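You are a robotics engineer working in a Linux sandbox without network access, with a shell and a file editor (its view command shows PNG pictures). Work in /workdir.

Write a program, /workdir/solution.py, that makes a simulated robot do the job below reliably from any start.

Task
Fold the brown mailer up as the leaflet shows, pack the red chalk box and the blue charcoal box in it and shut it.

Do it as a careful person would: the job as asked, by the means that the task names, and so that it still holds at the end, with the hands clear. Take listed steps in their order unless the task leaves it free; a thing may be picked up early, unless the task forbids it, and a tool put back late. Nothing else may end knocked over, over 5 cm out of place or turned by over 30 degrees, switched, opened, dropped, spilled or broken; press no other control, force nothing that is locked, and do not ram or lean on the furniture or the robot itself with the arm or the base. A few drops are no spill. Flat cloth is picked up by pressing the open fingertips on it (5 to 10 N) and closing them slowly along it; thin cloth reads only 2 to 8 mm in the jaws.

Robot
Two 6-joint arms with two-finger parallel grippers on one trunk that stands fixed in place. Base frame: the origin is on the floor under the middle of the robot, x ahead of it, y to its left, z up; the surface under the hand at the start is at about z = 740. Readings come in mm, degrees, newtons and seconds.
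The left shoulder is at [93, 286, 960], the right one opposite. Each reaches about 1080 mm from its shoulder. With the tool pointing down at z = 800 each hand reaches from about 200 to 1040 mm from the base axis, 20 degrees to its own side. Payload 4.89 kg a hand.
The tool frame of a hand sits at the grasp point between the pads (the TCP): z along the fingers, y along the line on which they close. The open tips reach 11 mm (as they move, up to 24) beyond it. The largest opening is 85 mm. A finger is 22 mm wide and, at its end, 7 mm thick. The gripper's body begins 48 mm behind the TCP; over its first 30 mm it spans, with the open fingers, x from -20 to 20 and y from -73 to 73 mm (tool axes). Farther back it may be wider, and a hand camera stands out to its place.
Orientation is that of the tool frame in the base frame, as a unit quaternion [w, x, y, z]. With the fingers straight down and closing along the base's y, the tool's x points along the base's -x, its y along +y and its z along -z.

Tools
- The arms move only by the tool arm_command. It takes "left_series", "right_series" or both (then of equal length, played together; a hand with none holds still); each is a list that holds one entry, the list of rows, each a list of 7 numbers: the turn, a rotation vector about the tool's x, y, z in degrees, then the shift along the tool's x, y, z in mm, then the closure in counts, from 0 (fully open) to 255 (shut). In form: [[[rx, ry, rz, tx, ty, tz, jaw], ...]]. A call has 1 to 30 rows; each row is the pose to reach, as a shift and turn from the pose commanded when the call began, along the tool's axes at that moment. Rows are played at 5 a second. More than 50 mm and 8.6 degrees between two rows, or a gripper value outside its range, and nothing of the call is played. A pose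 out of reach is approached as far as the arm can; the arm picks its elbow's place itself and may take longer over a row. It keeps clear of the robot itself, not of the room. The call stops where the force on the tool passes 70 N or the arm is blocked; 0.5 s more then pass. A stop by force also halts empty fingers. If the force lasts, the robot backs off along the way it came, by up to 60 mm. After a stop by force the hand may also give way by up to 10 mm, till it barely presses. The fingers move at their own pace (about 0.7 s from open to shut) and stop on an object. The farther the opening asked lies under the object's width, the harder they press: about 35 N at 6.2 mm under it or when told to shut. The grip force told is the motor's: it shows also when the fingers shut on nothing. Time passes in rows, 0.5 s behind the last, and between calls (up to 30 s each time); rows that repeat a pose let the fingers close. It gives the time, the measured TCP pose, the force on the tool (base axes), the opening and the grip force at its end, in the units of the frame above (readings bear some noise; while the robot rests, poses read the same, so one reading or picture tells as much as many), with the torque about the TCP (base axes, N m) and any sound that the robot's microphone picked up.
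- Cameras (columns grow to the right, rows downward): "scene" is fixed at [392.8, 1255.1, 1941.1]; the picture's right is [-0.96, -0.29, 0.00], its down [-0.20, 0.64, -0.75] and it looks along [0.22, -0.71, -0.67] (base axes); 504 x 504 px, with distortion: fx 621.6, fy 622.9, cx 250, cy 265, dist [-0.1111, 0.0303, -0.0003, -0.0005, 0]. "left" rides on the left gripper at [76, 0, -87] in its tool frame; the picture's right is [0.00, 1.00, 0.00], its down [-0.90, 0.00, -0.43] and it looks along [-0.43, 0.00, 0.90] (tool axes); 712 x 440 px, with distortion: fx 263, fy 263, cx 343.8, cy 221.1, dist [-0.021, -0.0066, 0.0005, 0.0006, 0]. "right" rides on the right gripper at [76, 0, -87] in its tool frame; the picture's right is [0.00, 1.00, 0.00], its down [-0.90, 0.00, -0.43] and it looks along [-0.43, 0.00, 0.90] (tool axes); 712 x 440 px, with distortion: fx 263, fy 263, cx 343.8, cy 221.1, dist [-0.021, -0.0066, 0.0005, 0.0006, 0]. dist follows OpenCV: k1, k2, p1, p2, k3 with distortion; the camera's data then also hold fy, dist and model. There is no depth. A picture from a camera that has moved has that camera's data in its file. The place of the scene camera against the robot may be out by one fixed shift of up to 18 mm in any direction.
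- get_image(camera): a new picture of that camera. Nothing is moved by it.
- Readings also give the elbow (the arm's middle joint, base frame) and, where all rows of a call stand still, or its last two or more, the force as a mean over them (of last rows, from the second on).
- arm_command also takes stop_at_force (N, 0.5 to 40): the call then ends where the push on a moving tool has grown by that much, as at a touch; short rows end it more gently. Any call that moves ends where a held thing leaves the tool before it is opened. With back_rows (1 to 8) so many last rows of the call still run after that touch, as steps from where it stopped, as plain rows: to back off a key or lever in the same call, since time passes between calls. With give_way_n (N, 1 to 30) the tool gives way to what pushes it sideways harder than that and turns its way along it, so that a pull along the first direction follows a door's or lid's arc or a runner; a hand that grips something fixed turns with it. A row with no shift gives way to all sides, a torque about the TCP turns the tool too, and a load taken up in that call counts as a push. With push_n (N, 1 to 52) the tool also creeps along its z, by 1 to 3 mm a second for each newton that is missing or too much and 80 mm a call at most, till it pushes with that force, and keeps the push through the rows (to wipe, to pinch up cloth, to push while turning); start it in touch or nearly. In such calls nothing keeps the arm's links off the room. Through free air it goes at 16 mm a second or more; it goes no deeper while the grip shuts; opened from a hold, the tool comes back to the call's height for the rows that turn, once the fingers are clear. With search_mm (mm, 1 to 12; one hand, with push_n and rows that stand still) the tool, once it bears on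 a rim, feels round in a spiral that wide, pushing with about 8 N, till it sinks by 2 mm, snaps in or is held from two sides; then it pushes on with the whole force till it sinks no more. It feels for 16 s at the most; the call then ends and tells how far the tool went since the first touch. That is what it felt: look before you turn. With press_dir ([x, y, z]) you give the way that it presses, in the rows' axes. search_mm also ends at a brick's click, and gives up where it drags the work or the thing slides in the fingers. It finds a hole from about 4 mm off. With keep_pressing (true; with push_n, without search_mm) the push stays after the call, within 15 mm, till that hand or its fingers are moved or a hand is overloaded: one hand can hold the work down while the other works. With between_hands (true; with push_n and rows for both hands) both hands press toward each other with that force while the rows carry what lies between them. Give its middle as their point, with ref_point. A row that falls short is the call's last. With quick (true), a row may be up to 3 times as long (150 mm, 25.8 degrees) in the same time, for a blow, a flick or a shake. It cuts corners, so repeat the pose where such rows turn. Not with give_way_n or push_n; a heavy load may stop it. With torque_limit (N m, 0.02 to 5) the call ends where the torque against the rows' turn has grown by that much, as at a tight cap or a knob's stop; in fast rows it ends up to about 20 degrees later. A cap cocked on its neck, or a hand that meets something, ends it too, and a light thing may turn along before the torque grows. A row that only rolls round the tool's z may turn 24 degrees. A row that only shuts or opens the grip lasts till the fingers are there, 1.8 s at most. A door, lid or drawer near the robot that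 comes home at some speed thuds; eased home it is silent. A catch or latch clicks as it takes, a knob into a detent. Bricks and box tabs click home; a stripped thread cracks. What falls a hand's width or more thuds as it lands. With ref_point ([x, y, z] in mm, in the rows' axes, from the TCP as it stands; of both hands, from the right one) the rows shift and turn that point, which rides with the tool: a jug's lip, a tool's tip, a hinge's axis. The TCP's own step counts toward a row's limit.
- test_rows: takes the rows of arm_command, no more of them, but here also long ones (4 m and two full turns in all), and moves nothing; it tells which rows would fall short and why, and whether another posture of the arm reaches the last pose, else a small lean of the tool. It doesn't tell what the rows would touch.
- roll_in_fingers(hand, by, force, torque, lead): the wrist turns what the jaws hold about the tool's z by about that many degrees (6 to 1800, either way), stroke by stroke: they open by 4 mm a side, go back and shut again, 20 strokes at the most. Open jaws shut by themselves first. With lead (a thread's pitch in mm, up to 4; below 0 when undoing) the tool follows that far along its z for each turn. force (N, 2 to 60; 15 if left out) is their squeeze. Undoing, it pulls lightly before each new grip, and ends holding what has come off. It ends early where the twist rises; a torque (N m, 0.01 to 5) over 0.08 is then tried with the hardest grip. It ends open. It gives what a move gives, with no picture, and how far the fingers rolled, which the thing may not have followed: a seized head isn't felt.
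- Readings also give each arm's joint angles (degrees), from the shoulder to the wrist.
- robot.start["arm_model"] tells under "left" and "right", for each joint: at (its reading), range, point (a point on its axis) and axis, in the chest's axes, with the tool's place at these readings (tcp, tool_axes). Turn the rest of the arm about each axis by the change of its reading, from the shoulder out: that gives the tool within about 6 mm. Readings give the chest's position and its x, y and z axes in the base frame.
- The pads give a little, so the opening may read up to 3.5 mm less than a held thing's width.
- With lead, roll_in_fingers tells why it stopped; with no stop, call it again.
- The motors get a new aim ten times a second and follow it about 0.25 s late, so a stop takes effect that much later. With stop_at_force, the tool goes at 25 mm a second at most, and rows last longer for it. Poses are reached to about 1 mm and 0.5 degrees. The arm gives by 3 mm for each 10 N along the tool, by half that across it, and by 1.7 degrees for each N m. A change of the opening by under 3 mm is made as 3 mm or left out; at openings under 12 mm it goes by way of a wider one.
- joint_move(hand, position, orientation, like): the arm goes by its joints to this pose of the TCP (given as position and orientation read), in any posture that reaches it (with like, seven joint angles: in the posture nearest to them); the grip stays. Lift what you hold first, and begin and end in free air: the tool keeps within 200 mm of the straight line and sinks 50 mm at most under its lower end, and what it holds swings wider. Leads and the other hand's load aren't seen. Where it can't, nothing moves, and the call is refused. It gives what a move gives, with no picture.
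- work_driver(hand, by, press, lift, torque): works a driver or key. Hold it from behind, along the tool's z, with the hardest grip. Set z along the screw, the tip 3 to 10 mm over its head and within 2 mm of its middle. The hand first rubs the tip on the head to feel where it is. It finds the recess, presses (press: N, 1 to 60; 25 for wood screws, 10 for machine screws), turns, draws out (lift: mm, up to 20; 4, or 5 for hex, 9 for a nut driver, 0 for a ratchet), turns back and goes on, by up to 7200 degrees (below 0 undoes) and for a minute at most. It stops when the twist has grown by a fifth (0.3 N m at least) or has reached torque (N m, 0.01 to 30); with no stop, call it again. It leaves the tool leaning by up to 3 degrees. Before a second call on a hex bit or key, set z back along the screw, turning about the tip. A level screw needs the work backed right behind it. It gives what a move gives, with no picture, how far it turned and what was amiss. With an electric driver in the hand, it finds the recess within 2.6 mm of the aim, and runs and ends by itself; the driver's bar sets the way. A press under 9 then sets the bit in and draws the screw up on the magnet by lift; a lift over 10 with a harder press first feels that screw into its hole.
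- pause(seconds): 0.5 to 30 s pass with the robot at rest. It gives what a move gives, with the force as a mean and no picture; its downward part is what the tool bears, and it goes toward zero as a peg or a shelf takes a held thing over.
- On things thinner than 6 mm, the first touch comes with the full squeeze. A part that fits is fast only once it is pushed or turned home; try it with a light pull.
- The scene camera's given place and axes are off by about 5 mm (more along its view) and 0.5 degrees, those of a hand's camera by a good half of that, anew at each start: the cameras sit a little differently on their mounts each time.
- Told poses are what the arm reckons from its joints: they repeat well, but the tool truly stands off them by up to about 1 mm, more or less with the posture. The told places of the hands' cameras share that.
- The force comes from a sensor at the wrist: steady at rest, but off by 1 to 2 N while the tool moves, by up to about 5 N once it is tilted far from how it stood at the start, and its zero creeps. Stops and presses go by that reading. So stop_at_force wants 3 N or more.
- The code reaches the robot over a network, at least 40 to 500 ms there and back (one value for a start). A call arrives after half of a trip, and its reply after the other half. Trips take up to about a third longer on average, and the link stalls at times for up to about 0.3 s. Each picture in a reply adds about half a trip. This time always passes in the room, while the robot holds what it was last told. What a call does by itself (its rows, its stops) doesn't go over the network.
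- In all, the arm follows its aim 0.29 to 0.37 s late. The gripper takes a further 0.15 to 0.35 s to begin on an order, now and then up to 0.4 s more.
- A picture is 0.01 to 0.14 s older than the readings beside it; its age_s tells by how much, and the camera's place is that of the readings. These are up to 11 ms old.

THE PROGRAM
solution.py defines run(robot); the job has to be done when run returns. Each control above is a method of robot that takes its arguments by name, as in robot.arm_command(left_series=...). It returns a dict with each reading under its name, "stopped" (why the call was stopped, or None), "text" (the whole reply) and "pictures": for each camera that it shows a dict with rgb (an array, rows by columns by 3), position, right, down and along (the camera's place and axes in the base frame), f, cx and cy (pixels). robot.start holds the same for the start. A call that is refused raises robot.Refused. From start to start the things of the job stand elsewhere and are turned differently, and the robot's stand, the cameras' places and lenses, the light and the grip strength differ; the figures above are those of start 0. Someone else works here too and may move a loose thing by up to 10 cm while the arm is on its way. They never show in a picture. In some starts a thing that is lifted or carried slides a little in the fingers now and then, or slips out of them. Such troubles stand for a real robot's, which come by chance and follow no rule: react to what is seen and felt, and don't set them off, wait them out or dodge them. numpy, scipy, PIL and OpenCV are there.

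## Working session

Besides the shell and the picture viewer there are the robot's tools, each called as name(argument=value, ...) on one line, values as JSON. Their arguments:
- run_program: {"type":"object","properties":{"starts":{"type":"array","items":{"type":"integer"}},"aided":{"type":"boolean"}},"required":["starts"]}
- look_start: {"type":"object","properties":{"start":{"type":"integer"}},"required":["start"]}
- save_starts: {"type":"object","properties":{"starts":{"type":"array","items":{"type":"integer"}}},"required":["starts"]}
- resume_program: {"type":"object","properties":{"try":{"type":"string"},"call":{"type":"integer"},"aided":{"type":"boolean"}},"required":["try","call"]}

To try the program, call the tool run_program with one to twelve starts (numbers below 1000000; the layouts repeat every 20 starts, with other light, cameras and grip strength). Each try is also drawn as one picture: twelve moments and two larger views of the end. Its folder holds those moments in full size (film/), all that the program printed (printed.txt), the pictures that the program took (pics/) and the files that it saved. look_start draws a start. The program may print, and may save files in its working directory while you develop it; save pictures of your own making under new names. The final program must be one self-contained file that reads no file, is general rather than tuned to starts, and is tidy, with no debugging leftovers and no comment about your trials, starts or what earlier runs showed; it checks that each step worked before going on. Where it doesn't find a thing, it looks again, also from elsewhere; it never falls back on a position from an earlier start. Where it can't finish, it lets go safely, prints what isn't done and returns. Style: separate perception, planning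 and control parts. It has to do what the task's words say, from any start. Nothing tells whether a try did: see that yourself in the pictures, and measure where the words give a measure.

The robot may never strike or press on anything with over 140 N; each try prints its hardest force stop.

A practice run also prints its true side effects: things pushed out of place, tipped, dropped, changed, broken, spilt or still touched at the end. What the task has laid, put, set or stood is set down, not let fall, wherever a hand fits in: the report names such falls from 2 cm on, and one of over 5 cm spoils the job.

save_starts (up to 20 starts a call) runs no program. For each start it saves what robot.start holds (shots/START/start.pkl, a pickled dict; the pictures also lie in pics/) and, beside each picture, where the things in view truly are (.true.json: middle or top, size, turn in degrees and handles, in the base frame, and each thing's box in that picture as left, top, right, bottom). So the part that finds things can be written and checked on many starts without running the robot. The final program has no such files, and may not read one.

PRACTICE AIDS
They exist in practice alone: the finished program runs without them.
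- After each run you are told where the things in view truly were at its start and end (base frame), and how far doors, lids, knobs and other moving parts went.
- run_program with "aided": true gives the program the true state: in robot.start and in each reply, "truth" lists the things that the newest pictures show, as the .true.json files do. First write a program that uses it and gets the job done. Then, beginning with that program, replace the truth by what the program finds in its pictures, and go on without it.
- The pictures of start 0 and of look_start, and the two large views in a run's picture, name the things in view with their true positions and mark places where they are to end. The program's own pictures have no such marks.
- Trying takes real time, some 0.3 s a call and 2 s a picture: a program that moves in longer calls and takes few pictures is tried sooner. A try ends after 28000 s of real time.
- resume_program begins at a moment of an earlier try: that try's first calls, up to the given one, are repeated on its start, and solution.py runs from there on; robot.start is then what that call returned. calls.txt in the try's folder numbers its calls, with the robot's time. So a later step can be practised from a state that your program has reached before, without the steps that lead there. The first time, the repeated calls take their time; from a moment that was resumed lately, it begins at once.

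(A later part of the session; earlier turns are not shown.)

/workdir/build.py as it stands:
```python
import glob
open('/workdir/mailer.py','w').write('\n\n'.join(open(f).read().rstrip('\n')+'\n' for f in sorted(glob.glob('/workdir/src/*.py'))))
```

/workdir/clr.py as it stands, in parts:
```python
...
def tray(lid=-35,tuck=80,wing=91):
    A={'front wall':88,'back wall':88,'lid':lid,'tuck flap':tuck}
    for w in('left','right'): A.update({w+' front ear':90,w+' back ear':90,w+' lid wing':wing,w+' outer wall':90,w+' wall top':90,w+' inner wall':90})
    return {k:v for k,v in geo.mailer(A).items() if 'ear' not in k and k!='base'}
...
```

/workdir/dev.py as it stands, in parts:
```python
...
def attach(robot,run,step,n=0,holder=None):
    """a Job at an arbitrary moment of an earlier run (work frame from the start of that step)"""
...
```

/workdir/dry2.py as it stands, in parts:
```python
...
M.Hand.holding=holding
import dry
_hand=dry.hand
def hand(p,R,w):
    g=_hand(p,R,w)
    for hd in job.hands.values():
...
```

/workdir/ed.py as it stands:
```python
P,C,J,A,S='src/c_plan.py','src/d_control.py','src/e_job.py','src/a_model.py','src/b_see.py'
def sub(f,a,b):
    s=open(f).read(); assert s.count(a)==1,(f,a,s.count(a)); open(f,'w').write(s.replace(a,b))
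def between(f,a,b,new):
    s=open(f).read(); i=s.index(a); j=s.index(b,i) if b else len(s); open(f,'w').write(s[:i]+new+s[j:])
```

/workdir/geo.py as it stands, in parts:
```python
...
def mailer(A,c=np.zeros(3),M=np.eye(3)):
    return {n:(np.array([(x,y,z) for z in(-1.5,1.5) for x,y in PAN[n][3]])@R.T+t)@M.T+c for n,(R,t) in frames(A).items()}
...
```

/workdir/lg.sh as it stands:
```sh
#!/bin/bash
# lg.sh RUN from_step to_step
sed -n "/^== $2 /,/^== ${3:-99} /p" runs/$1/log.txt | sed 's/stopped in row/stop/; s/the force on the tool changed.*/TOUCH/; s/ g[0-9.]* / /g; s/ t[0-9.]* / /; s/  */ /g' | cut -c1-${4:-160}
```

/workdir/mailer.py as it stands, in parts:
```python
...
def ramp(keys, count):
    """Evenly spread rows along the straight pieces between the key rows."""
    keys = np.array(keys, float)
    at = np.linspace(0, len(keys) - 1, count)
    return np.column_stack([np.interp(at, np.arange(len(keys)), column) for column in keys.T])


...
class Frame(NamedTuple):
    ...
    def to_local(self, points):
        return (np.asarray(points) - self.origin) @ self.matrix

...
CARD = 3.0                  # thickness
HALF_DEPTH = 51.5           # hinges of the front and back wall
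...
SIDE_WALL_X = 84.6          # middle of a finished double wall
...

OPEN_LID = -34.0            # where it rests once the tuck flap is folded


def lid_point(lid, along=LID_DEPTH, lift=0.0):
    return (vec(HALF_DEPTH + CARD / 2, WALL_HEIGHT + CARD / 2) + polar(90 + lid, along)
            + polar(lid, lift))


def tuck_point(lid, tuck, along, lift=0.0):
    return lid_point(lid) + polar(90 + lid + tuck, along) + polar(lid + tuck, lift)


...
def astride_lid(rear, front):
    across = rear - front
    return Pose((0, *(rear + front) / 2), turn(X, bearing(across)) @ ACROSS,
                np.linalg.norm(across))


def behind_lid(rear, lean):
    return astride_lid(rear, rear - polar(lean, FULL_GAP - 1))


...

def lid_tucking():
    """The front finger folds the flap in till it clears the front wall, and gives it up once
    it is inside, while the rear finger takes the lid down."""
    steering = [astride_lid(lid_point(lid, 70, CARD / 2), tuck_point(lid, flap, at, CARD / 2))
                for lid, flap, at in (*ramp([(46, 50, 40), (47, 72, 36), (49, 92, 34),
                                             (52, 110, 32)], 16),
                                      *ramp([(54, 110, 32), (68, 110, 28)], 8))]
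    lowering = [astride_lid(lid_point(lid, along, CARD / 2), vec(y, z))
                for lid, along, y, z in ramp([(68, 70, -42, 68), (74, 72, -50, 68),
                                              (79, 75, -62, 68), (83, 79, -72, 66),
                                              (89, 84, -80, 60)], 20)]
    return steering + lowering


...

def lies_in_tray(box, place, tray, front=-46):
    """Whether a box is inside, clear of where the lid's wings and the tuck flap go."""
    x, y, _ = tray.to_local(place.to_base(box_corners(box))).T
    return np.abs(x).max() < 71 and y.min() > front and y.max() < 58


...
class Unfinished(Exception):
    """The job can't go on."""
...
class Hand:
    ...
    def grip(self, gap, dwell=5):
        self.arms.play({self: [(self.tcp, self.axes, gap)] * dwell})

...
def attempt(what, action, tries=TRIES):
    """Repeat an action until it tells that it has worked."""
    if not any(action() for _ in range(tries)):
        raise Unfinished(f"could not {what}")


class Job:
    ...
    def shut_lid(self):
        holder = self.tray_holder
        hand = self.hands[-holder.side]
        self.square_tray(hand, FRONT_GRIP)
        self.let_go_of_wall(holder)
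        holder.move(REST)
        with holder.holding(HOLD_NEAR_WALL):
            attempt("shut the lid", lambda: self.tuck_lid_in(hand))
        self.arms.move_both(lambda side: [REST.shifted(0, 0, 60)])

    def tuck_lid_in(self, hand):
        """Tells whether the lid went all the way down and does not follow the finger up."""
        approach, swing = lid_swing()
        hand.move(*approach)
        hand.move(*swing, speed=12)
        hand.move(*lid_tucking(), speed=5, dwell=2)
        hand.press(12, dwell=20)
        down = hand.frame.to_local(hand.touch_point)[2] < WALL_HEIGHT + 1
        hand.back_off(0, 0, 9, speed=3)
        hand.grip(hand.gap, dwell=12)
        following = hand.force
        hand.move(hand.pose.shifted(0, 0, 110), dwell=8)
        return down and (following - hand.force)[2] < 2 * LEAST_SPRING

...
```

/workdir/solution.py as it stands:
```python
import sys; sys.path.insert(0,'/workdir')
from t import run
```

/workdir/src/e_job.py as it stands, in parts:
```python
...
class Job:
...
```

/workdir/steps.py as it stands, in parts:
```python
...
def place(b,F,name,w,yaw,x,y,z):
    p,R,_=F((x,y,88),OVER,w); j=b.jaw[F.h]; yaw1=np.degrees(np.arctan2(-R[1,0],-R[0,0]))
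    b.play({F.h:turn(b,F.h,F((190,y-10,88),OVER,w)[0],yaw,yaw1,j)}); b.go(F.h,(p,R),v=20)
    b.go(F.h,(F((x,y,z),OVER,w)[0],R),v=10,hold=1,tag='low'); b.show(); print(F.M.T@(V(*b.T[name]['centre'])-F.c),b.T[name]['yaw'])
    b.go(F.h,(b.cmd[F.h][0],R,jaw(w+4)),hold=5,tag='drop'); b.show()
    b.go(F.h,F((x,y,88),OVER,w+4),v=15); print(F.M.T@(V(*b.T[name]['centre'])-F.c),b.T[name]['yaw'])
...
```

resume_program(try="033_start15", call=241, aided=true)

```text
start 15: the program ran to its end; ended at 768 s after 39 calls; force stops 0; side effects: none; picture: runs/042_start15/film.png
truly, at the start (base frame, mm): brown mailer middle [768.0, 72.0, 741.0], turned -118.0 degrees; red chalk box middle [845.0, -263.0, 748.0], turned 39.0 degrees; brown mailer inside top [771.0, 70.0, 743.0], turned -118.0 degrees; blue charcoal box middle [788.0, 359.0, 748.0], turned 64.0 degrees; brown mailer right inner wall middle [681.0, -88.0, 741.0], turned to -0.0 degrees (shut 90.0, open 0.0); brown mailer left front ear middle [750.0, 204.0, 741.0], turned to -0.0 degrees (shut 90.0, open 0.0); brown mailer right wall top middle [696.0, -60.0, 741.0], turned to -0.0 degrees (shut 90.0, open 0.0); brown mailer left inner wall middle [854.0, 231.0, 741.0], turned to -0.0 degrees (shut 90.0, open 0.0); brown mailer right outer wall middle [712.0, -32.0, 741.0], turned to -0.0 degrees (shut 90.0, open 0.0); brown mailer left wall top middle [839.0, 203.0, 741.0], turned to -0.0 degrees (shut 90.0, open 0.0); brown mailer right back ear middle [786.0, -61.0, 741.0], turned to 0.0 degrees (shut 90.0, open 0.0); brown mailer left outer wall middle [824.0, 175.0, 741.0], turned to -0.0 degrees (shut 90.0, open 0.0); brown mailer right lid wing middle [862.0, -91.0, 741.0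], turned to 0.0 degrees (shut 90.0, open 0.0); brown mailer right front ear middle [647.0, 15.0, 741.0], turned to -0.0 degrees (shut 90.0, open 0.0); brown mailer front wall middle [697.0, 110.0, 741.0], turned to 0.0 degrees (shut 90.0, open 0.0); yellow t-shirt middle [986.0, 501.0, 772.0], its own corners (two of the hem, then the upper outer ends) [[1000.0, 416.0, 742.0], [982.0, 493.0, 741.0], [1084.0, 549.0, 741.0], [912.0, 444.0, 741.0]], the middle of its top edge [1013.0, 591.0, 742.0], 21% lying open
truly, at the end (base frame, mm): brown mailer middle [740.0, -8.0, 741.0], turned -91.0 degrees; brown mailer inside top [744.0, -8.0, 743.0], turned -91.0 degrees; brown mailer left lid wing middle [738.0, 67.0, 812.0], turned to 94.5 degrees (shut 90.0, open 0.0); brown mailer tuck flap middle [684.0, -8.0, 855.0], turned to 41.8 degrees (shut 90.0, open 0.0); brown mailer left wall top middle [741.0, 77.0, 800.0], turned to 86.5 degrees (shut 90.0, open 0.0); brown mailer left outer wall middle [741.0, 80.0, 771.0], turned to 89.5 degrees (shut 90.0, open 0.0); brown mailer left inner wall middle [741.0, 73.0, 772.0], turned to 92.8 degrees (shut 90.0, open 0.0); brown mailer lid middle [749.0, -8.0, 829.0], turned to 53.3 degrees (shut 90.0, open 0.0); brown mailer left back ear middle [769.0, 76.0, 769.0], turned to 89.5 degrees (shut 90.0, open 0.0); brown mailer front wall middle [689.0, -8.0, 770.0], turned to 90.7 degrees (shut 90.0, open 0.0); brown mailer back wall middle [791.0, -9.0, 771.0], turned to 91.2 degrees (shut 90.0, open 0.0); brown mailer right lid wing middle [736.0, -83.0, 812.0], turned to 96.6 degrees (shut 90.0, open 0.0); brown mailer right wall top middle [739.0, -94.0, 800.0], turned to 87.5 degrees (shut 90.0, open 0.0); brown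 mailer right inner wall middle [739.0, -90.0, 772.0], turned to 91.7 degrees (shut 90.0, open 0.0); brown mailer right outer wall middle [739.0, -97.0, 771.0], turned to 89.5 degrees (shut 90.0, open 0.0); brown mailer right back ear middle [767.0, -94.0, 769.0], turned to 89.5 degrees (shut 90.0, open 0.0)
truly, parts that move: brown mailer right inner wall turns from 90 (shut) to 0 (open) degrees: -0 at the start, -0 to 91.7 on the way, 91.7 at the end; brown mailer left front ear turns from 90 (shut) to 0 (open) degrees: -0 at the start, -0 to -0 on the way, -0 at the end; brown mailer right wall top turns from 90 (shut) to 0 (open) degrees: -0 at the start, -0 to 89.6 on the way, 87.5 at the end; brown mailer left inner wall turns from 90 (shut) to 0 (open) degrees: -0 at the start, -0 to 93.2 on the way, 92.8 at the end; brown mailer right outer wall turns from 90 (shut) to 0 (open) degrees: -0 at the start, -0 to 90.2 on the way, 89.5 at the end; brown mailer left wall top turns from 90 (shut) to 0 (open) degrees: -0 at the start, -0 to 87.9 on the way, 86.5 at the end; brown mailer right back ear turns from 90 (shut) to 0 (open) degrees: 0 at the start, 0 to 89.7 on the way, 89.5 at the end; brown mailer left outer wall turns from 90 (shut) to 0 (open) degrees: -0 at the start, -0 to 90.1 on the way, 89.5 at the end
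r:F[ 4.3 -1.6  5.6] w85.2 g3.9 | F=91 lid=84 tuck=63 
#258 t681.9 shut_lid.tuck_lid_in r:F[ 4.5 -1.6  5.6] w85.2 g4.7 |  
#259 t686.8 tuck_lid_in.press r:F[ 3.6 -1.4 12.4] w85.6 g5.1 | M=(1,-1,0,0,0) lid=86 tuck=50 
#260 t688.4 tuck_lid_in.back_off r:F[-0.3 -0.5  0.9] w84.4 g0.1 | lid=85 tuck=58 
#261 t691.7 tuck_lid_in.grip r:F[-0.4 -0.3  1. ] w84.4 g0.2 | M=(1,0,0,0,0) tuck=60 
#262 t694.8 shut_lid.tuck_lid_in r:F[-0.1 -0.5 -0.6] w84.4 g0.1 | lid=52 tuck=64 
#263 t697.2 shut_lid.tuck_lid_in r:F[ 0.4 -0.6  0.2] w84.0 g0.1 |  
#264 t701.0 shut_lid.tuck_lid_in r:F[-0.9  0.1  0.7] w84.0 g0.1 | tuck=65 
#265 t707.9 shut_lid.tuck_lid_in r:F[ 7.7  0.2 13.4] w54.8 g39.8 | M=(1,-2,0,-1,0) blue=(-4,30,10,179,0) lid=40 red=(13,-12,10,179,0) tuck=105 
#266 t714.7 shut_lid.tuck_lid_in r:F[-0.4 -0.6  1.4] w49.6 g0.7 | F=90 M=(7,13,0,0,0) blue=(1,45,10,180,0) lid=87 ltop=86 lwing=94 red=(20,1,10,179,0) tuck=25 stop 26 (ri
#267 t715.8 shut_lid.tuck_lid_in r:F[1.6 0.3 3.7] w50.0 g1.6 | M=(7,13,1,0,0) blue=(1,45,11,180,0) red=(20,1,11,179,0) tuck=26 
#268 t720.6 tuck_lid_in.press r:F[ 1.2 -2.4 12.2] w50.4 g3.2 | M=(7,13,0,0,0) blue=(1,45,10,180,0) red=(20,1,10,179,0) tuck=20 
#269 t722.3 tuck_lid_in.back_off r:F[-0.1  0.   1.2] w49.6 g0.3 | F=91 M=(7,12,0,0,0) blue=(1,44,10,180,0) lid=86 tuck=28 
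#270 t725.5 tuck_lid_in.grip r:F[0.2 0.  1.2] w49.6 g0.2 |  
#271 t728.6 shut_lid.tuck_lid_in r:F[ 0.2 -0.2 -0.6] w49.6 g0.0 | lid=53 
#272 t731.0 shut_lid.tuck_lid_in r:F[ 0.  -0.3 -0.1] w84.4 g0.1 | rbe=90 red=(21,1,10,179,0) 
#273 t734.9 shut_lid.tuck_lid_in r:F[-0.1  0.   0.1] w84.4 g0.0 | tuck=39 
#274 t741.8 shut_lid.tuck_lid_in r:F[-0.5  0.8  1.4] w37.2 g0.5 | M=(7,44,0,0,0) blue=(1,76,10,180,0) lbe=89 lid=69 red=(21,31,10,180,0) tuck=14 
#275 t747.8 shut_lid.tuck_lid_in r:F[ 0.  -0.8  1. ] w47.6 g0.2 | M=(8,46,0,0,0) blue=(2,78,10,180,0) lbe=90 lid=80 red=(21,33,10,180,0) tuck=39 
#276 t752.6 tuck_lid_in.press r:F[-0.7 -0.6  0.9] w47.6 g0.1 | M=(8,60,0,-1,0) blue=(2,88,10,180,0) red=(22,42,10,179,0) tuck=64 
#277 t754.3 tuck_lid_in.back_off r:F[ 0.  -0.4  0.1] w47.6 g0.0 | M=(8,65,0,-1,0) blue=(2,92,10,180,0) lid=76 red=(22,46,10,179,0) tuck=59 
#278 t757.5 tuck_lid_in.grip r:F[-0.2 -0.4  0.3] w47.6 g0.0 |  
#279 t760.6 shut_lid.tuck_lid_in r:F[ 0.  -0.7 -0.7] w47.6 g0.1 | M=(8,66,0,-1,0) blue=(3,93,10,180,0) lid=53 red=(22,47,10,179,0) tuck=42 
STOP could not shut the lid
#280 t767.5 stand_clear.feel_both l:F[-0.7  0.8  1.3] w0.0 g31.1 r:F[-0.1 -0.2 -0.1] w47.6 g0.0 |
```

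```bash
cd /workdir && ./lg.sh 033_start15 12 99 200 | tail -16; ./lg.sh 032_start12 12 99 200 | tail -12; sed -n '14,28p' runs/042_start15/log.txt | cut -c1-260; ls runs/042_start15/film
```

```text
#251 shut_lid l:F[-0.3 0.5 1.4] w0.0 | 
#252 shut_lid.holding l:F[-0.3 1. 2. ] w0.0 | 
#253 shut_lid.holding l:F[-0.3 0.8 2. ] w0.0 | 
#254 holding.press l:F[-6. 1.6 22.7] w0.0 | lbe=90 lfe=90 
#255 shut_lid.tuck_lid_in r:F[ 0.2 0. -0.3] w84.0 | 
#256 shut_lid.tuck_lid_in r:F[0.9 0.2 2.6] w84.4 | lid=41 
#257 shut_lid.tuck_lid_in r:F[-0.8 -1.3 2.8] w36.9 | B=91 lid=57 red=(13,-10,10,180,0) tuck=112 
#258 shut_lid.tuck_lid_in r:F[ 1.4 -0.6 2.3] w48.8 | F=89 lid=87 tuck=92 
#259 tuck_lid_in.press r:F[ 1.4 -1.6 12. ] w49.6 | lid=91 tuck=88 
#260 tuck_lid_in.back_off r:F[ 0.1 -0.2 -0.3] w48.4 | 
#261 tuck_lid_in.grip r:F[ 0.2 -0.4 -0.1] w48.4 | tuck=89 
#262 shut_lid.tuck_lid_in r:F[ 0.3 -0.5 -0.5] w48.4 | lfe=89 lid=90 
#263 holding.back_off l:F[-0.7 1. 1.9] w0.0 | blue=(-4,32,10,180,0) lbe=89 
#264 shut_lid.holding l:F[0.2 0.1 0.8] w0.0 | 
#265 shut_lid.move_both l:F[0.1 0.6 0.8] w0.0 r:F[-0.1 -1. -1.6] w0.0 | rbe=90 
END B=91 F=89 M=(1,0,0,0,0) blue=(-4,32,10,180,0) lbe=89 lfe=89 lid=90 lin=93 lout=90 ltop=87 lwing=95 rbe=90 red=(13,-10,10,180,0) rfe=89 rin=92 rout=90 rtop=88 rwing=97 tuck=89
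#263 shut_lid.tuck_lid_in r:F[ 0.5 -1.3 2.4] w37.1 | B=91 lid=55 tuck=111 
#264 shut_lid.tuck_lid_in r:F[ 0.4 -0.3 1.7] w36.4 | lid=64 stop 6 (right hand): the held thing left the tool; the commanded pose is now the measured one
#265 shut_lid.tuck_lid_in r:F[1.7 0.2 1.2] w48.6 | F=89 lid=87 rfe=89 tuck=92 
#266 tuck_lid_in.press r:F[ 2.1 -1.3 11.7] w50.0 | lid=91 tuck=88 
#267 tuck_lid_in.back_off r:F[ 0.4 -0.4 -1.2] w48.3 | 
#268 tuck_lid_in.grip r:F[ 0.4 -0.3 -1.2] w48.3 | M=(0,0,1,0,0) 
#269 shut_lid.tuck_lid_in r:F[ 0.6 -0.3 -1.2] w48.3 | tuck=89 
#270 holding.back_off l:F[ 2.3 4.7 -2.5] w0.0 | lfe=89 
#271 shut_lid.holding l:F[ 1.9 3.4 -1.5] w0.0 | 
#272 shut_lid r:F[ 0.6 -0.5 -1.3] w85.0 | 
#273 tNone shut_lid | {'camera': 'right'}
END B=91 F=89 M=(0,0,1,0,0) blue=(-6,31,11,-1,0) lbe=90 lfe=89 lid=91 lin=96 lout=90 ltop=83 lwing=93 rbe=89 red=(18,-12,11,0,0) rfe=89 rin=98 rout=90 rtop=81 rwing=95 tuck=89
#255 t670.0 shut_lid.tuck_lid_in r:F[0.2 0.  0.1] w84.0 g0.0 | M=(1,0,0,0,0) 
#256 t673.8 shut_lid.tuck_lid_in r:F[0.5 0.1 3.1] w84.8 g1.6 | B=91 lid=40 
#257 t680.7 shut_lid.tuck_lid_in r:F[ 4.3 -1.6  5.6] w85.2 g3.9 | F=91 lid=84 tuck=63 
#258 t681.9 shut_lid.tuck_lid_in r:F[ 4.5 -1.6  5.6] w85.2 g4.7 |  
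#259 t686.8 tuck_lid_in.press r:F[ 3.6 -1.4 12.4] w85.6 g5.1 | M=(1,-1,0,0,0) lid=86 tuck=50 
#260 t688.4 tuck_lid_in.back_off r:F[-0.3 -0.5  0.9] w84.4 g0.1 | lid=85 tuck=58 
#261 t691.7 tuck_lid_in.grip r:F[-0.4 -0.3  1. ] w84.4 g0.2 | M=(1,0,0,0,0) tuck=60 
#262 t694.8 shut_lid.tuck_lid_in r:F[-0.1 -0.5 -0.6] w84.4 g0.1 | lid=52 tuck=64 
#263 t697.2 shut_lid.tuck_lid_in r:F[ 0.4 -0.6  0.2] w84.0 g0.1 |  
#264 t701.0 shut_lid.tuck_lid_in r:F[-0.9  0.1  0.7] w84.0 g0.1 | tuck=65 
#265 t707.9 shut_lid.tuck_lid_in r:F[ 7.7  0.2 13.4] w54.8 g39.8 | M=(1,-2,0,-1,0) blue=(-4,30,10,179,0) lid=40 red=(13,-12,10,179,0) tuck=105 
#266 t714.7 shut_lid.tuck_lid_in r:F[-0.4 -0.6  1.4] w49.6 g0.7 | F=90 M=(7,13,0,0,0) blue=(1,45,10,180,0) lid=87 ltop=86 lwing=94 red=(20,1,10,179,0) tuck=25 stopped in row 26 (right hand): the held thing left the tool; the commanded pose is now the measured 
#267 t715.8 shut_lid.tuck_lid_in r:F[1.6 0.3 3.7] w50.0 g1.6 | M=(7,13,1,0,0) blue=(1,45,11,180,0) red=(20,1,11,179,0) tuck=26 
#268 t720.6 tuck_lid_in.press r:F[ 1.2 -2.4 12.2] w50.4 g3.2 | M=(7,13,0,0,0) blue=(1,45,10,180,0) red=(20,1,10,179,0) tuck=20 
#269 t722.3 tuck_lid_in.back_off r:F[-0.1  0.   1.2] w49.6 g0.3 | F=91 M=(7,12,0,0,0) blue=(1,44,10,180,0) lid=86 tuck=28 
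00_532s.png
01_561s.png
02_561s.png
03_591s.png
04_624s.png
05_624s.png
06_658s.png
07_658s.png
08_695s.png
09_735s.png
10_735s.png
11_768s.png
```

```bash
cd /workdir && python - <<'EOF'
from ed import *
sub(P,"def lid_tucking():","def lid_tucking(start):")
sub(P,"""    steering = [astride_lid(lid_point(lid, 70, CARD / 2), tuck_point(lid, flap, at, CARD / 2))
                for lid, flap, at in (*ramp([(46, 50, 40), (47, 72, 36), (49, 92, 34),
                                             (52, 110, 32)], 16),
                                      *ramp([(54, 110, 32), (68, 110, 28)], 8))]
""","""    keys = np.vstack([ramp([(46, 50, 40), (47, 72, 36), (49, 92, 34), (52, 110, 32)], 16),
                      ramp([(54, 110, 32), (68, 110, 28)], 8)])
    steering = [astride_lid(lid_point(lid, 70, CARD / 2), tuck_point(lid, flap, at, CARD / 2))
                for lid, flap, at in np.maximum(keys, (start, 0, 0))]
""")
sub(P,"OPEN_LID = -34.0            # where it rests once the tuck flap is folded\n","OPEN_LID = -34.0            # where it rests once the tuck flap is folded\nAJAR_LID = 56.0             # and where it springs back to if the flap has stayed outside\n")
sub(J,"""            attempt("shut the lid", lambda: self.tuck_lid_in(hand))
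""","""            if not (self.tuck_lid_in(hand, OPEN_LID) or self.tuck_lid_in(hand, AJAR_LID)):
                raise Unfinished("the lid does not stay shut")
""")
sub(J,"def tuck_lid_in(self, hand):","def tuck_lid_in(self, hand, start):")
sub(J,"lid_tucking(), speed=5","lid_tucking(start), speed=5")
EOF
python build.py; cat > t.py <<'EOF'
import dev,slip,mailer as M
from mailer import *
def run(robot):
    job,spy=dev.attach(robot,'033_start15',12,262)
    print(job.tuck_lid_in(job.right,AJAR_LID))
EOF
```

```text
(no output)
```

resume_program(try="042_start15", call=262, aided=true)

```text
start 15: the program ran to its end; ended at 728 s after 9 calls; force stops 0; side effects: none; picture: runs/043_start15/film.png
truly, at the start (base frame, mm): brown mailer middle [768.0, 72.0, 741.0], turned -118.0 degrees; red chalk box middle [845.0, -263.0, 748.0], turned 39.0 degrees; brown mailer inside top [771.0, 70.0, 743.0], turned -118.0 degrees; blue charcoal box middle [788.0, 359.0, 748.0], turned 64.0 degrees; brown mailer right inner wall middle [681.0, -88.0, 741.0], turned to -0.0 degrees (shut 90.0, open 0.0); brown mailer left front ear middle [750.0, 204.0, 741.0], turned to -0.0 degrees (shut 90.0, open 0.0); brown mailer right wall top middle [696.0, -60.0, 741.0], turned to -0.0 degrees (shut 90.0, open 0.0); brown mailer left inner wall middle [854.0, 231.0, 741.0], turned to -0.0 degrees (shut 90.0, open 0.0); brown mailer right outer wall middle [712.0, -32.0, 741.0], turned to -0.0 degrees (shut 90.0, open 0.0); brown mailer left wall top middle [839.0, 203.0, 741.0], turned to -0.0 degrees (shut 90.0, open 0.0); brown mailer right back ear middle [786.0, -61.0, 741.0], turned to 0.0 degrees (shut 90.0, open 0.0); brown mailer left outer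 wall middle [824.0, 175.0, 741.0], turned to -0.0 degrees (shut 90.0, open 0.0); brown mailer right lid wing middle [862.0, -91.0, 741.0], turned to 0.0 degrees (shut 90.0, open 0.0); brown mailer right front ear middle [647.0, 15.0, 741.0], turned to -0.0 degrees (shut 90.0, open 0.0); brown mailer front wall middle [697.0, 110.0, 741.0], turned to 0.0 degrees (shut 90.0, open 0.0); yellow t-shirt middle [986.0, 501.0, 772.0], its own corners (two of the hem, then the upper outer ends) [[1000.0, 416.0, 742.0], [982.0, 493.0, 741.0], [1084.0, 549.0, 741.0], [912.0, 444.0, 741.0]], the middle of its top edge [1013.0, 591.0, 742.0], 21% lying open
truly, at the end (base frame, mm): brown mailer middle [686.0, -7.0, 741.0], turned -90.0 degrees; brown mailer left wall top middle [687.0, 78.0, 800.0], turned to 86.5 degrees (shut 90.0, open 0.0); brown mailer left outer wall middle [687.0, 81.0, 771.0], turned to 89.5 degrees (shut 90.0, open 0.0); brown mailer left front ear middle [658.0, 78.0, 769.0], turned to 89.4 degrees (shut 90.0, open 0.0); brown mailer left lid wing middle [683.0, 68.0, 811.0], turned to 94.5 degrees (shut 90.0, open 0.0); brown mailer tuck flap middle [629.0, -7.0, 860.0], turned to 28.2 degrees (shut 90.0, open 0.0); brown mailer lid middle [695.0, -8.0, 828.0], turned to 53.4 degrees (shut 90.0, open 0.0); brown mailer front wall middle [635.0, -7.0, 770.0], turned to 90.7 degrees (shut 90.0, open 0.0); brown mailer back wall middle [737.0, -8.0, 771.0], turned to 91.3 degrees (shut 90.0, open 0.0); brown mailer right lid wing middle [682.0, -82.0, 811.0], turned to 96.6 degrees (shut 90.0, open 0.0); brown mailer right wall top middle [685.0, -93.0, 800.0], turned to 87.6 degrees (shut 90.0, open 0.0); brown mailer right inner wall middle [685.0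, -89.0, 772.0], turned to 91.7 degrees (shut 90.0, open 0.0); brown mailer right outer wall middle [685.0, -96.0, 771.0], turned to 89.5 degrees (shut 90.0, open 0.0); mailer leaflet middle [1133.0, 28.0, 873.0], turned -88.0 degrees
truly, parts that move: brown mailer right inner wall turns from 90 (shut) to 0 (open) degrees: -0 at the start, -0 to 91.7 on the way, 91.7 at the end; brown mailer left front ear turns from 90 (shut) to 0 (open) degrees: -0 at the start, -0 to 89.5 on the way, 89.4 at the end; brown mailer right wall top turns from 90 (shut) to 0 (open) degrees: -0 at the start, -0 to 87.6 on the way, 87.6 at the end; brown mailer left inner wall turns from 90 (shut) to 0 (open) degrees: -0 at the start, -0 to 93.2 on the way, 92.8 at the end; brown mailer right outer wall turns from 90 (shut) to 0 (open) degrees: -0 at the start, -0 to 89.5 on the way, 89.5 at the end; brown mailer left wall top turns from 90 (shut) to 0 (open) degrees: -0 at the start, -0 to 87.9 on the way, 86.5 at the end; brown mailer right back ear turns from 90 (shut) to 0 (open) degrees: 0 at the start, 0 to 0 on the way, 0 at the end; brown mailer left outer wall turns from 90 (shut) to 0 (open) degrees: -0 at the start, -0 to 89.9 on the way, 89.5 at the end
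#263 t697.2 tuck_lid_in r:F[ 0.4 -0.8  0.5] w84.4 g0.1 | B=91 F=91 M=(1,0,0,0,0) blue=(-4,32,10,180,0) lbe=89 lfe=89 lid=52 lin=93 lout=90 ltop=87 lwing=95 rbe=89 red=(13
#264 t701.1 tuck_lid_in r:F[-0.5 -0.3  0.5] w84.0 g0.1 | lfe=90 
#265 t707.9 tuck_lid_in r:F[ 3.4 -1.2 14.7] w56.8 g36.0 | M=(1,-1,0,0,0) blue=(-4,31,10,180,0) lid=48 tuck=100 
#266 t713.9 tuck_lid_in r:F[ 0.3 -0.2  1.6] w49.2 g0.6 | M=(8,12,0,-1,0) blue=(3,44,10,179,0) lfe=89 lid=87 ltop=86 lwing=94 red=(20,2,10,180,0) tuck=26 stop 22 (right ha
#267 t715.2 tuck_lid_in r:F[ 0.6 -1.6  2.5] w49.2 g0.7 | tuck=27 
#268 t720.0 tuck_lid_in.press r:F[ 1.4 -2.6 11.5] w50.4 g3.2 | tuck=21 
#269 t721.7 tuck_lid_in.back_off r:F[-0.4  0.   0.7] w49.2 g0.3 | lid=86 tuck=28 
#270 t724.9 tuck_lid_in.grip r:F[-0.3  0.2  0.8] w49.2 g0.2 |  
#271 t728.0 tuck_lid_in r:F[-0.1  0.  -0.8] w49.2 g0.0 | M=(7,12,0,0,0) blue=(2,44,10,179,0) lid=53 red=(20,1,10,180,0) 
False
```

```bash
cd /workdir && python - <<'EOF'
from ed import *
between(P,"def lid_tucking(start):","    lowering =",'''def lid_tucking(start):
    """The front finger swings up round the flap's edge, folds the flap in till it clears the front
    wall, and gives it up once it is inside, while the rear finger takes the lid down."""
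    keys = np.vstack([ramp([(46, 25, 46), (46, 50, 40), (47, 72, 36), (49, 92, 34),
                            (52, 110, 32)], 21), ramp([(54, 110, 32), (68, 110, 28)], 8)])
    keys[:, 0] = np.maximum(keys[:, 0], start)
    rising = [behind_lid(lid_point(keys[0, 0], 70, CARD / 2), lean) for lean in range(15, -31, -5)]
    steering = [astride_lid(lid_point(lid, 70, CARD / 2), tuck_point(lid, flap, at, CARD / 2))
                for lid, flap, at in keys]
''')
sub(P,"return steering + lowering","return rising + steering + lowering")
s=open('dry2.py').read().replace("import dry\n","import dry\n_t=M.Job.tuck_lid_in\nM.Job.tuck_lid_in=lambda j,h,s:_t(j,h,s) is None or s>0\n"); open('dry2.py','w').write(s)
EOF
python build.py; python dry2.py 590 655 2>&1 | grep -v "latch\|clicked" | cut -c1-170 | grep -v "'hands': (1[0-9]"
```

```text
edge 590.0
fold_tuck_flap:1303.stroke:940 !! call 149 {'hands': (9.8, 'body', 'coupler+', 21)}
stroke:941.grip:892 !! call 150 {'hands': (9.8, 'body', 'coupler+', 0)}
fold_tuck_flap:1303.stroke:943 !! call 151 {'hands': (9.8, 'body', 'coupler+', 0)}
edge 655.0
fold_tuck_flap:1303.stroke:940 !! call 149 {'hands': (9.8, 'body', 'coupler+', 21)}
stroke:941.grip:892 !! call 150 {'hands': (9.8, 'body', 'coupler+', 0)}
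fold_tuck_flap:1303.stroke:943 !! call 151 {'hands': (9.8, 'body', 'coupler+', 0)}
```

resume_program(try="042_start15", call=262, aided=true)

```text
start 15: the program ran to its end; ended at 733 s after 9 calls; force stops 0; side effects: order mailer left side is still touched; order mailer left roll is still touched; picture: runs/044_start15/film.png
truly, at the start (base frame, mm): brown mailer middle [768.0, 72.0, 741.0], turned -118.0 degrees; red chalk box middle [845.0, -263.0, 748.0], turned 39.0 degrees; brown mailer inside top [771.0, 70.0, 743.0], turned -118.0 degrees; blue charcoal box middle [788.0, 359.0, 748.0], turned 64.0 degrees; brown mailer right inner wall middle [681.0, -88.0, 741.0], turned to -0.0 degrees (shut 90.0, open 0.0); brown mailer left front ear middle [750.0, 204.0, 741.0], turned to -0.0 degrees (shut 90.0, open 0.0); brown mailer right wall top middle [696.0, -60.0, 741.0], turned to -0.0 degrees (shut 90.0, open 0.0); brown mailer left inner wall middle [854.0, 231.0, 741.0], turned to -0.0 degrees (shut 90.0, open 0.0); brown mailer right outer wall middle [712.0, -32.0, 741.0], turned to -0.0 degrees (shut 90.0, open 0.0); brown mailer left wall top middle [839.0, 203.0, 741.0], turned to -0.0 degrees (shut 90.0, open 0.0); brown mailer right back ear middle [786.0, -61.0, 741.0], turned to 0.0 degrees (shut 90.0, open 0.0); brown mailer left outer wall middle [824.0, 175.0, 741.0], turned to -0.0 degrees (shut 90.0, open 0.0); brown mailer right lid wing middle [862.0, -91.0, 741.0], turned to 0.0 degrees (shut 90.0, open 0.0); brown mailer right front ear middle [647.0, 15.0, 741.0], turned to -0.0 degrees (shut 90.0, open 0.0); brown mailer front wall middle [697.0, 110.0, 741.0], turned to 0.0 degrees (shut 90.0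, open 0.0); yellow t-shirt middle [986.0, 501.0, 772.0], its own corners (two of the hem, then the upper outer ends) [[1000.0, 416.0, 742.0], [982.0, 493.0, 741.0], [1084.0, 549.0, 741.0], [912.0, 444.0, 741.0]], the middle of its top edge [1013.0, 591.0, 742.0], 21% lying open
truly, at the end (base frame, mm): brown mailer middle [674.0, -1.0, 741.0], turned -90.0 degrees; red chalk box middle [663.0, -13.0, 751.0], turned 90.0 degrees; brown mailer left wall top middle [674.0, 84.0, 800.0], turned to 86.7 degrees (shut 90.0, open 0.0); brown mailer left outer wall middle [674.0, 88.0, 771.0], turned to 89.7 degrees (shut 90.0, open 0.0); brown mailer left lid wing middle [674.0, 75.0, 777.0], turned to 94.6 degrees (shut 90.0, open 0.0); brown mailer left inner wall middle [674.0, 81.0, 772.0], turned to 92.6 degrees (shut 90.0, open 0.0); brown mailer lid middle [674.0, -1.0, 798.0], turned to 90.5 degrees (shut 90.0, open 0.0); brown mailer back wall middle [725.0, -1.0, 771.0], turned to 91.2 degrees (shut 90.0, open 0.0); brown mailer tuck flap middle [625.0, -1.0, 771.0], turned to 89.1 degrees (shut 90.0, open 0.0); brown mailer front wall middle [622.0, -1.0, 770.0], turned to 89.2 degrees (shut 90.0, open 0.0); brown mailer right wall top middle [674.0, -86.0, 800.0], turned to 87.6 degrees (shut 90.0, open 0.0); brown mailer right lid wing middle [674.0, -75.0, 777.0], turned to 96.6 degrees (shut 90.0, open 0.0); brown mailer right inner wall middle [674.0, -82.0, 772.0], turned to 91.7 degrees (shut 90.0, open 0.0); brown mailer right outer wall middle [674.0, -89.0, 771.0], turned to 89.5 degrees (shut 90.0, open 0.0); mailer leaflet middle [1133.0, 28.0, 873.0], turned -88.0 degrees
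truly, parts that move: brown mailer right inner wall turns from 90 (shut) to 0 (open) degrees: -0 at the start, -0 to 91.7 on the way, 91.7 at the end; brown mailer left front ear turns from 90 (shut) to 0 (open) degrees: -0 at the start, -0 to -0 on the way, -0 at the end; brown mailer right wall top turns from 90 (shut) to 0 (open) degrees: -0 at the start, -0 to 87.6 on the way, 87.6 at the end; brown mailer left inner wall turns from 90 (shut) to 0 (open) degrees: -0 at the start, -0 to 92.6 on the way, 92.6 at the end; brown mailer right outer wall turns from 90 (shut) to 0 (open) degrees: -0 at the start, -0 to 89.5 on the way, 89.5 at the end; brown mailer left wall top turns from 90 (shut) to 0 (open) degrees: -0 at the start, -0 to 86.7 on the way, 86.7 at the end; brown mailer right back ear turns from 90 (shut) to 0 (open) degrees: 0 at the start, 0 to 0 on the way, 0 at the end; brown mailer left outer wall turns from 90 (shut) to 0 (open) degrees: -0 at the start, -0 to 89.7 on the way, 89.7 at the end
#263 t697.2 tuck_lid_in r:F[ 0.4 -0.8  0.5] w84.4 g0.1 | B=91 F=91 M=(1,0,0,0,0) blue=(-5,33,11,180,0) lbe=89 lfe=89 lid=52 lin=92 lout=90 ltop=87 lwing=95 rbe=89 red=(13
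#264 t701.0 tuck_lid_in r:F[-0.9  0.   0.7] w84.0 g0.1 |  
#265 t708.6 tuck_lid_in r:F[ 0.3 -0.9 -0.1] w64.0 g0.2 | lid=54 
#266 t716.1 tuck_lid_in r:F[-0.6 -0.7  0.7] w37.6 g0.5 | F=90 lid=74 tuck=102 
#267 t720.0 tuck_lid_in r:F[0.9 0.6 2.7] w50.4 g1.3 | F=89 lid=87 tuck=92 
#268 t724.8 tuck_lid_in.press r:F[ 1.3 -1.6 12.3] w48.8 g2.9 | lid=91 tuck=88 
#269 t726.5 tuck_lid_in.back_off r:F[ 0.1 -0.1 -0.3] w48.0 g0.2 |  
#270 t729.7 tuck_lid_in.grip r:F[ 0.  -0.1 -0.1] w48.0 g0.1 | tuck=89 
#271 t732.8 tuck_lid_in r:F[-0.2 -0.1 -0.2] w48.0 g0.0 | lid=90 
True
```

```bash
cd /workdir
cp solution.py tmp/stub.py
cat > lint.py <<'EOF'
import re,ast
s=open('mailer.py').read(); t=ast.parse(s)
names=set()
for n in ast.walk(t):
    if isinstance(n,(ast.FunctionDef,ast.ClassDef)): names.add(n.name)
    if isinstance(n,ast.Name) and isinstance(n.ctx,ast.Store): names.add(n.id)
    if isinstance(n,ast.alias): names.add(n.asname or n.name)
print('unused',[n for n in names if len(re.findall(r'\b'+n+r'\b',s))<2])
print('long',[(i+1,len(l)) for i,l in enumerate(s.split('\n')) if len(l)>100]); print(len(s.split('\n')),'lines', re.findall(r'print\(.*',s))
EOF
python lint.py; awk 'length>100' mailer.py
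```

```text
unused ['run']
long [(752, 101), (1270, 101), (1372, 102)]
1504 lines ['print(points):', 'print(blank):', 'print(blank.to_base(np.vstack(list(folded_panels({}).values()))))', 'print(blank), *(footprint(box_rim(*item)) for item in boxes.items())]', 'print(work.to_base(middle)),', 'print(work.to_base(lane))]', 'print(f"Stopped: {trouble}. Not done: {\', \'.join(name for name, _ in steps[index:])}.")', 'print("The mailer is folded, packed and shut.")']
            [*map(pad_on_top, np.linspace(OPEN_LID, 0, 6)), *map(tip_on_lid, np.linspace(5, 45, 8))])
        way = [around._replace(tip=(80, -52, 132)), around._replace(tip=(*grip.tip[:2], 82)), around]
        if place and (np.abs(self.work.to_local(place.origin)[:2]) < (SIDE_WALL_X, HALF_DEPTH)).all():
```

```bash
cd /workdir && python - <<'EOF'
from ed import *
sub(P,"""            [*map(pad_on_top, np.linspace(OPEN_LID, 0, 6)), *map(tip_on_lid, np.linspace(5, 45, 8))])""","""            [*map(pad_on_top, np.linspace(OPEN_LID, 0, 6)),
             *map(tip_on_lid, np.linspace(5, 45, 8))])""")
sub(J,"""        way = [around._replace(tip=(80, -52, 132)), around._replace(tip=(*grip.tip[:2], 82)), around]
""","""        way = [around._replace(tip=tip) for tip in ((80, -52, 132), (*grip.tip[:2], 82), grip.tip)]
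""")
sub(J,"""        if place and (np.abs(self.work.to_local(place.origin)[:2]) < (SIDE_WALL_X, HALF_DEPTH)).all():
            return place
""","""        return place if place and between_walls(place, self.work) else None
""")
sub(P,"def lies_in_tray(","""def between_walls(place, tray):
    x, y, _ = tray.to_local(place.origin)
    return abs(x) < SIDE_WALL_X and abs(y) < HALF_DEPTH


def lies_in_tray(""")
EOF
python build.py; python lint.py | head -2; python dry2.py 620 2>&1 | tail -2 | cut -c1-150; cp mailer.py solution.py
```

```text
unused ['run']
long []
pack:1372.push_back:1436 !! call 183 {'hands': (14.4, 'coupler-', 'coupler+', 0)}
pack:1372.push_back:1438 !! call 185 {'hands': (14.3, 'coupler-', 'coupler+', 0)}
```

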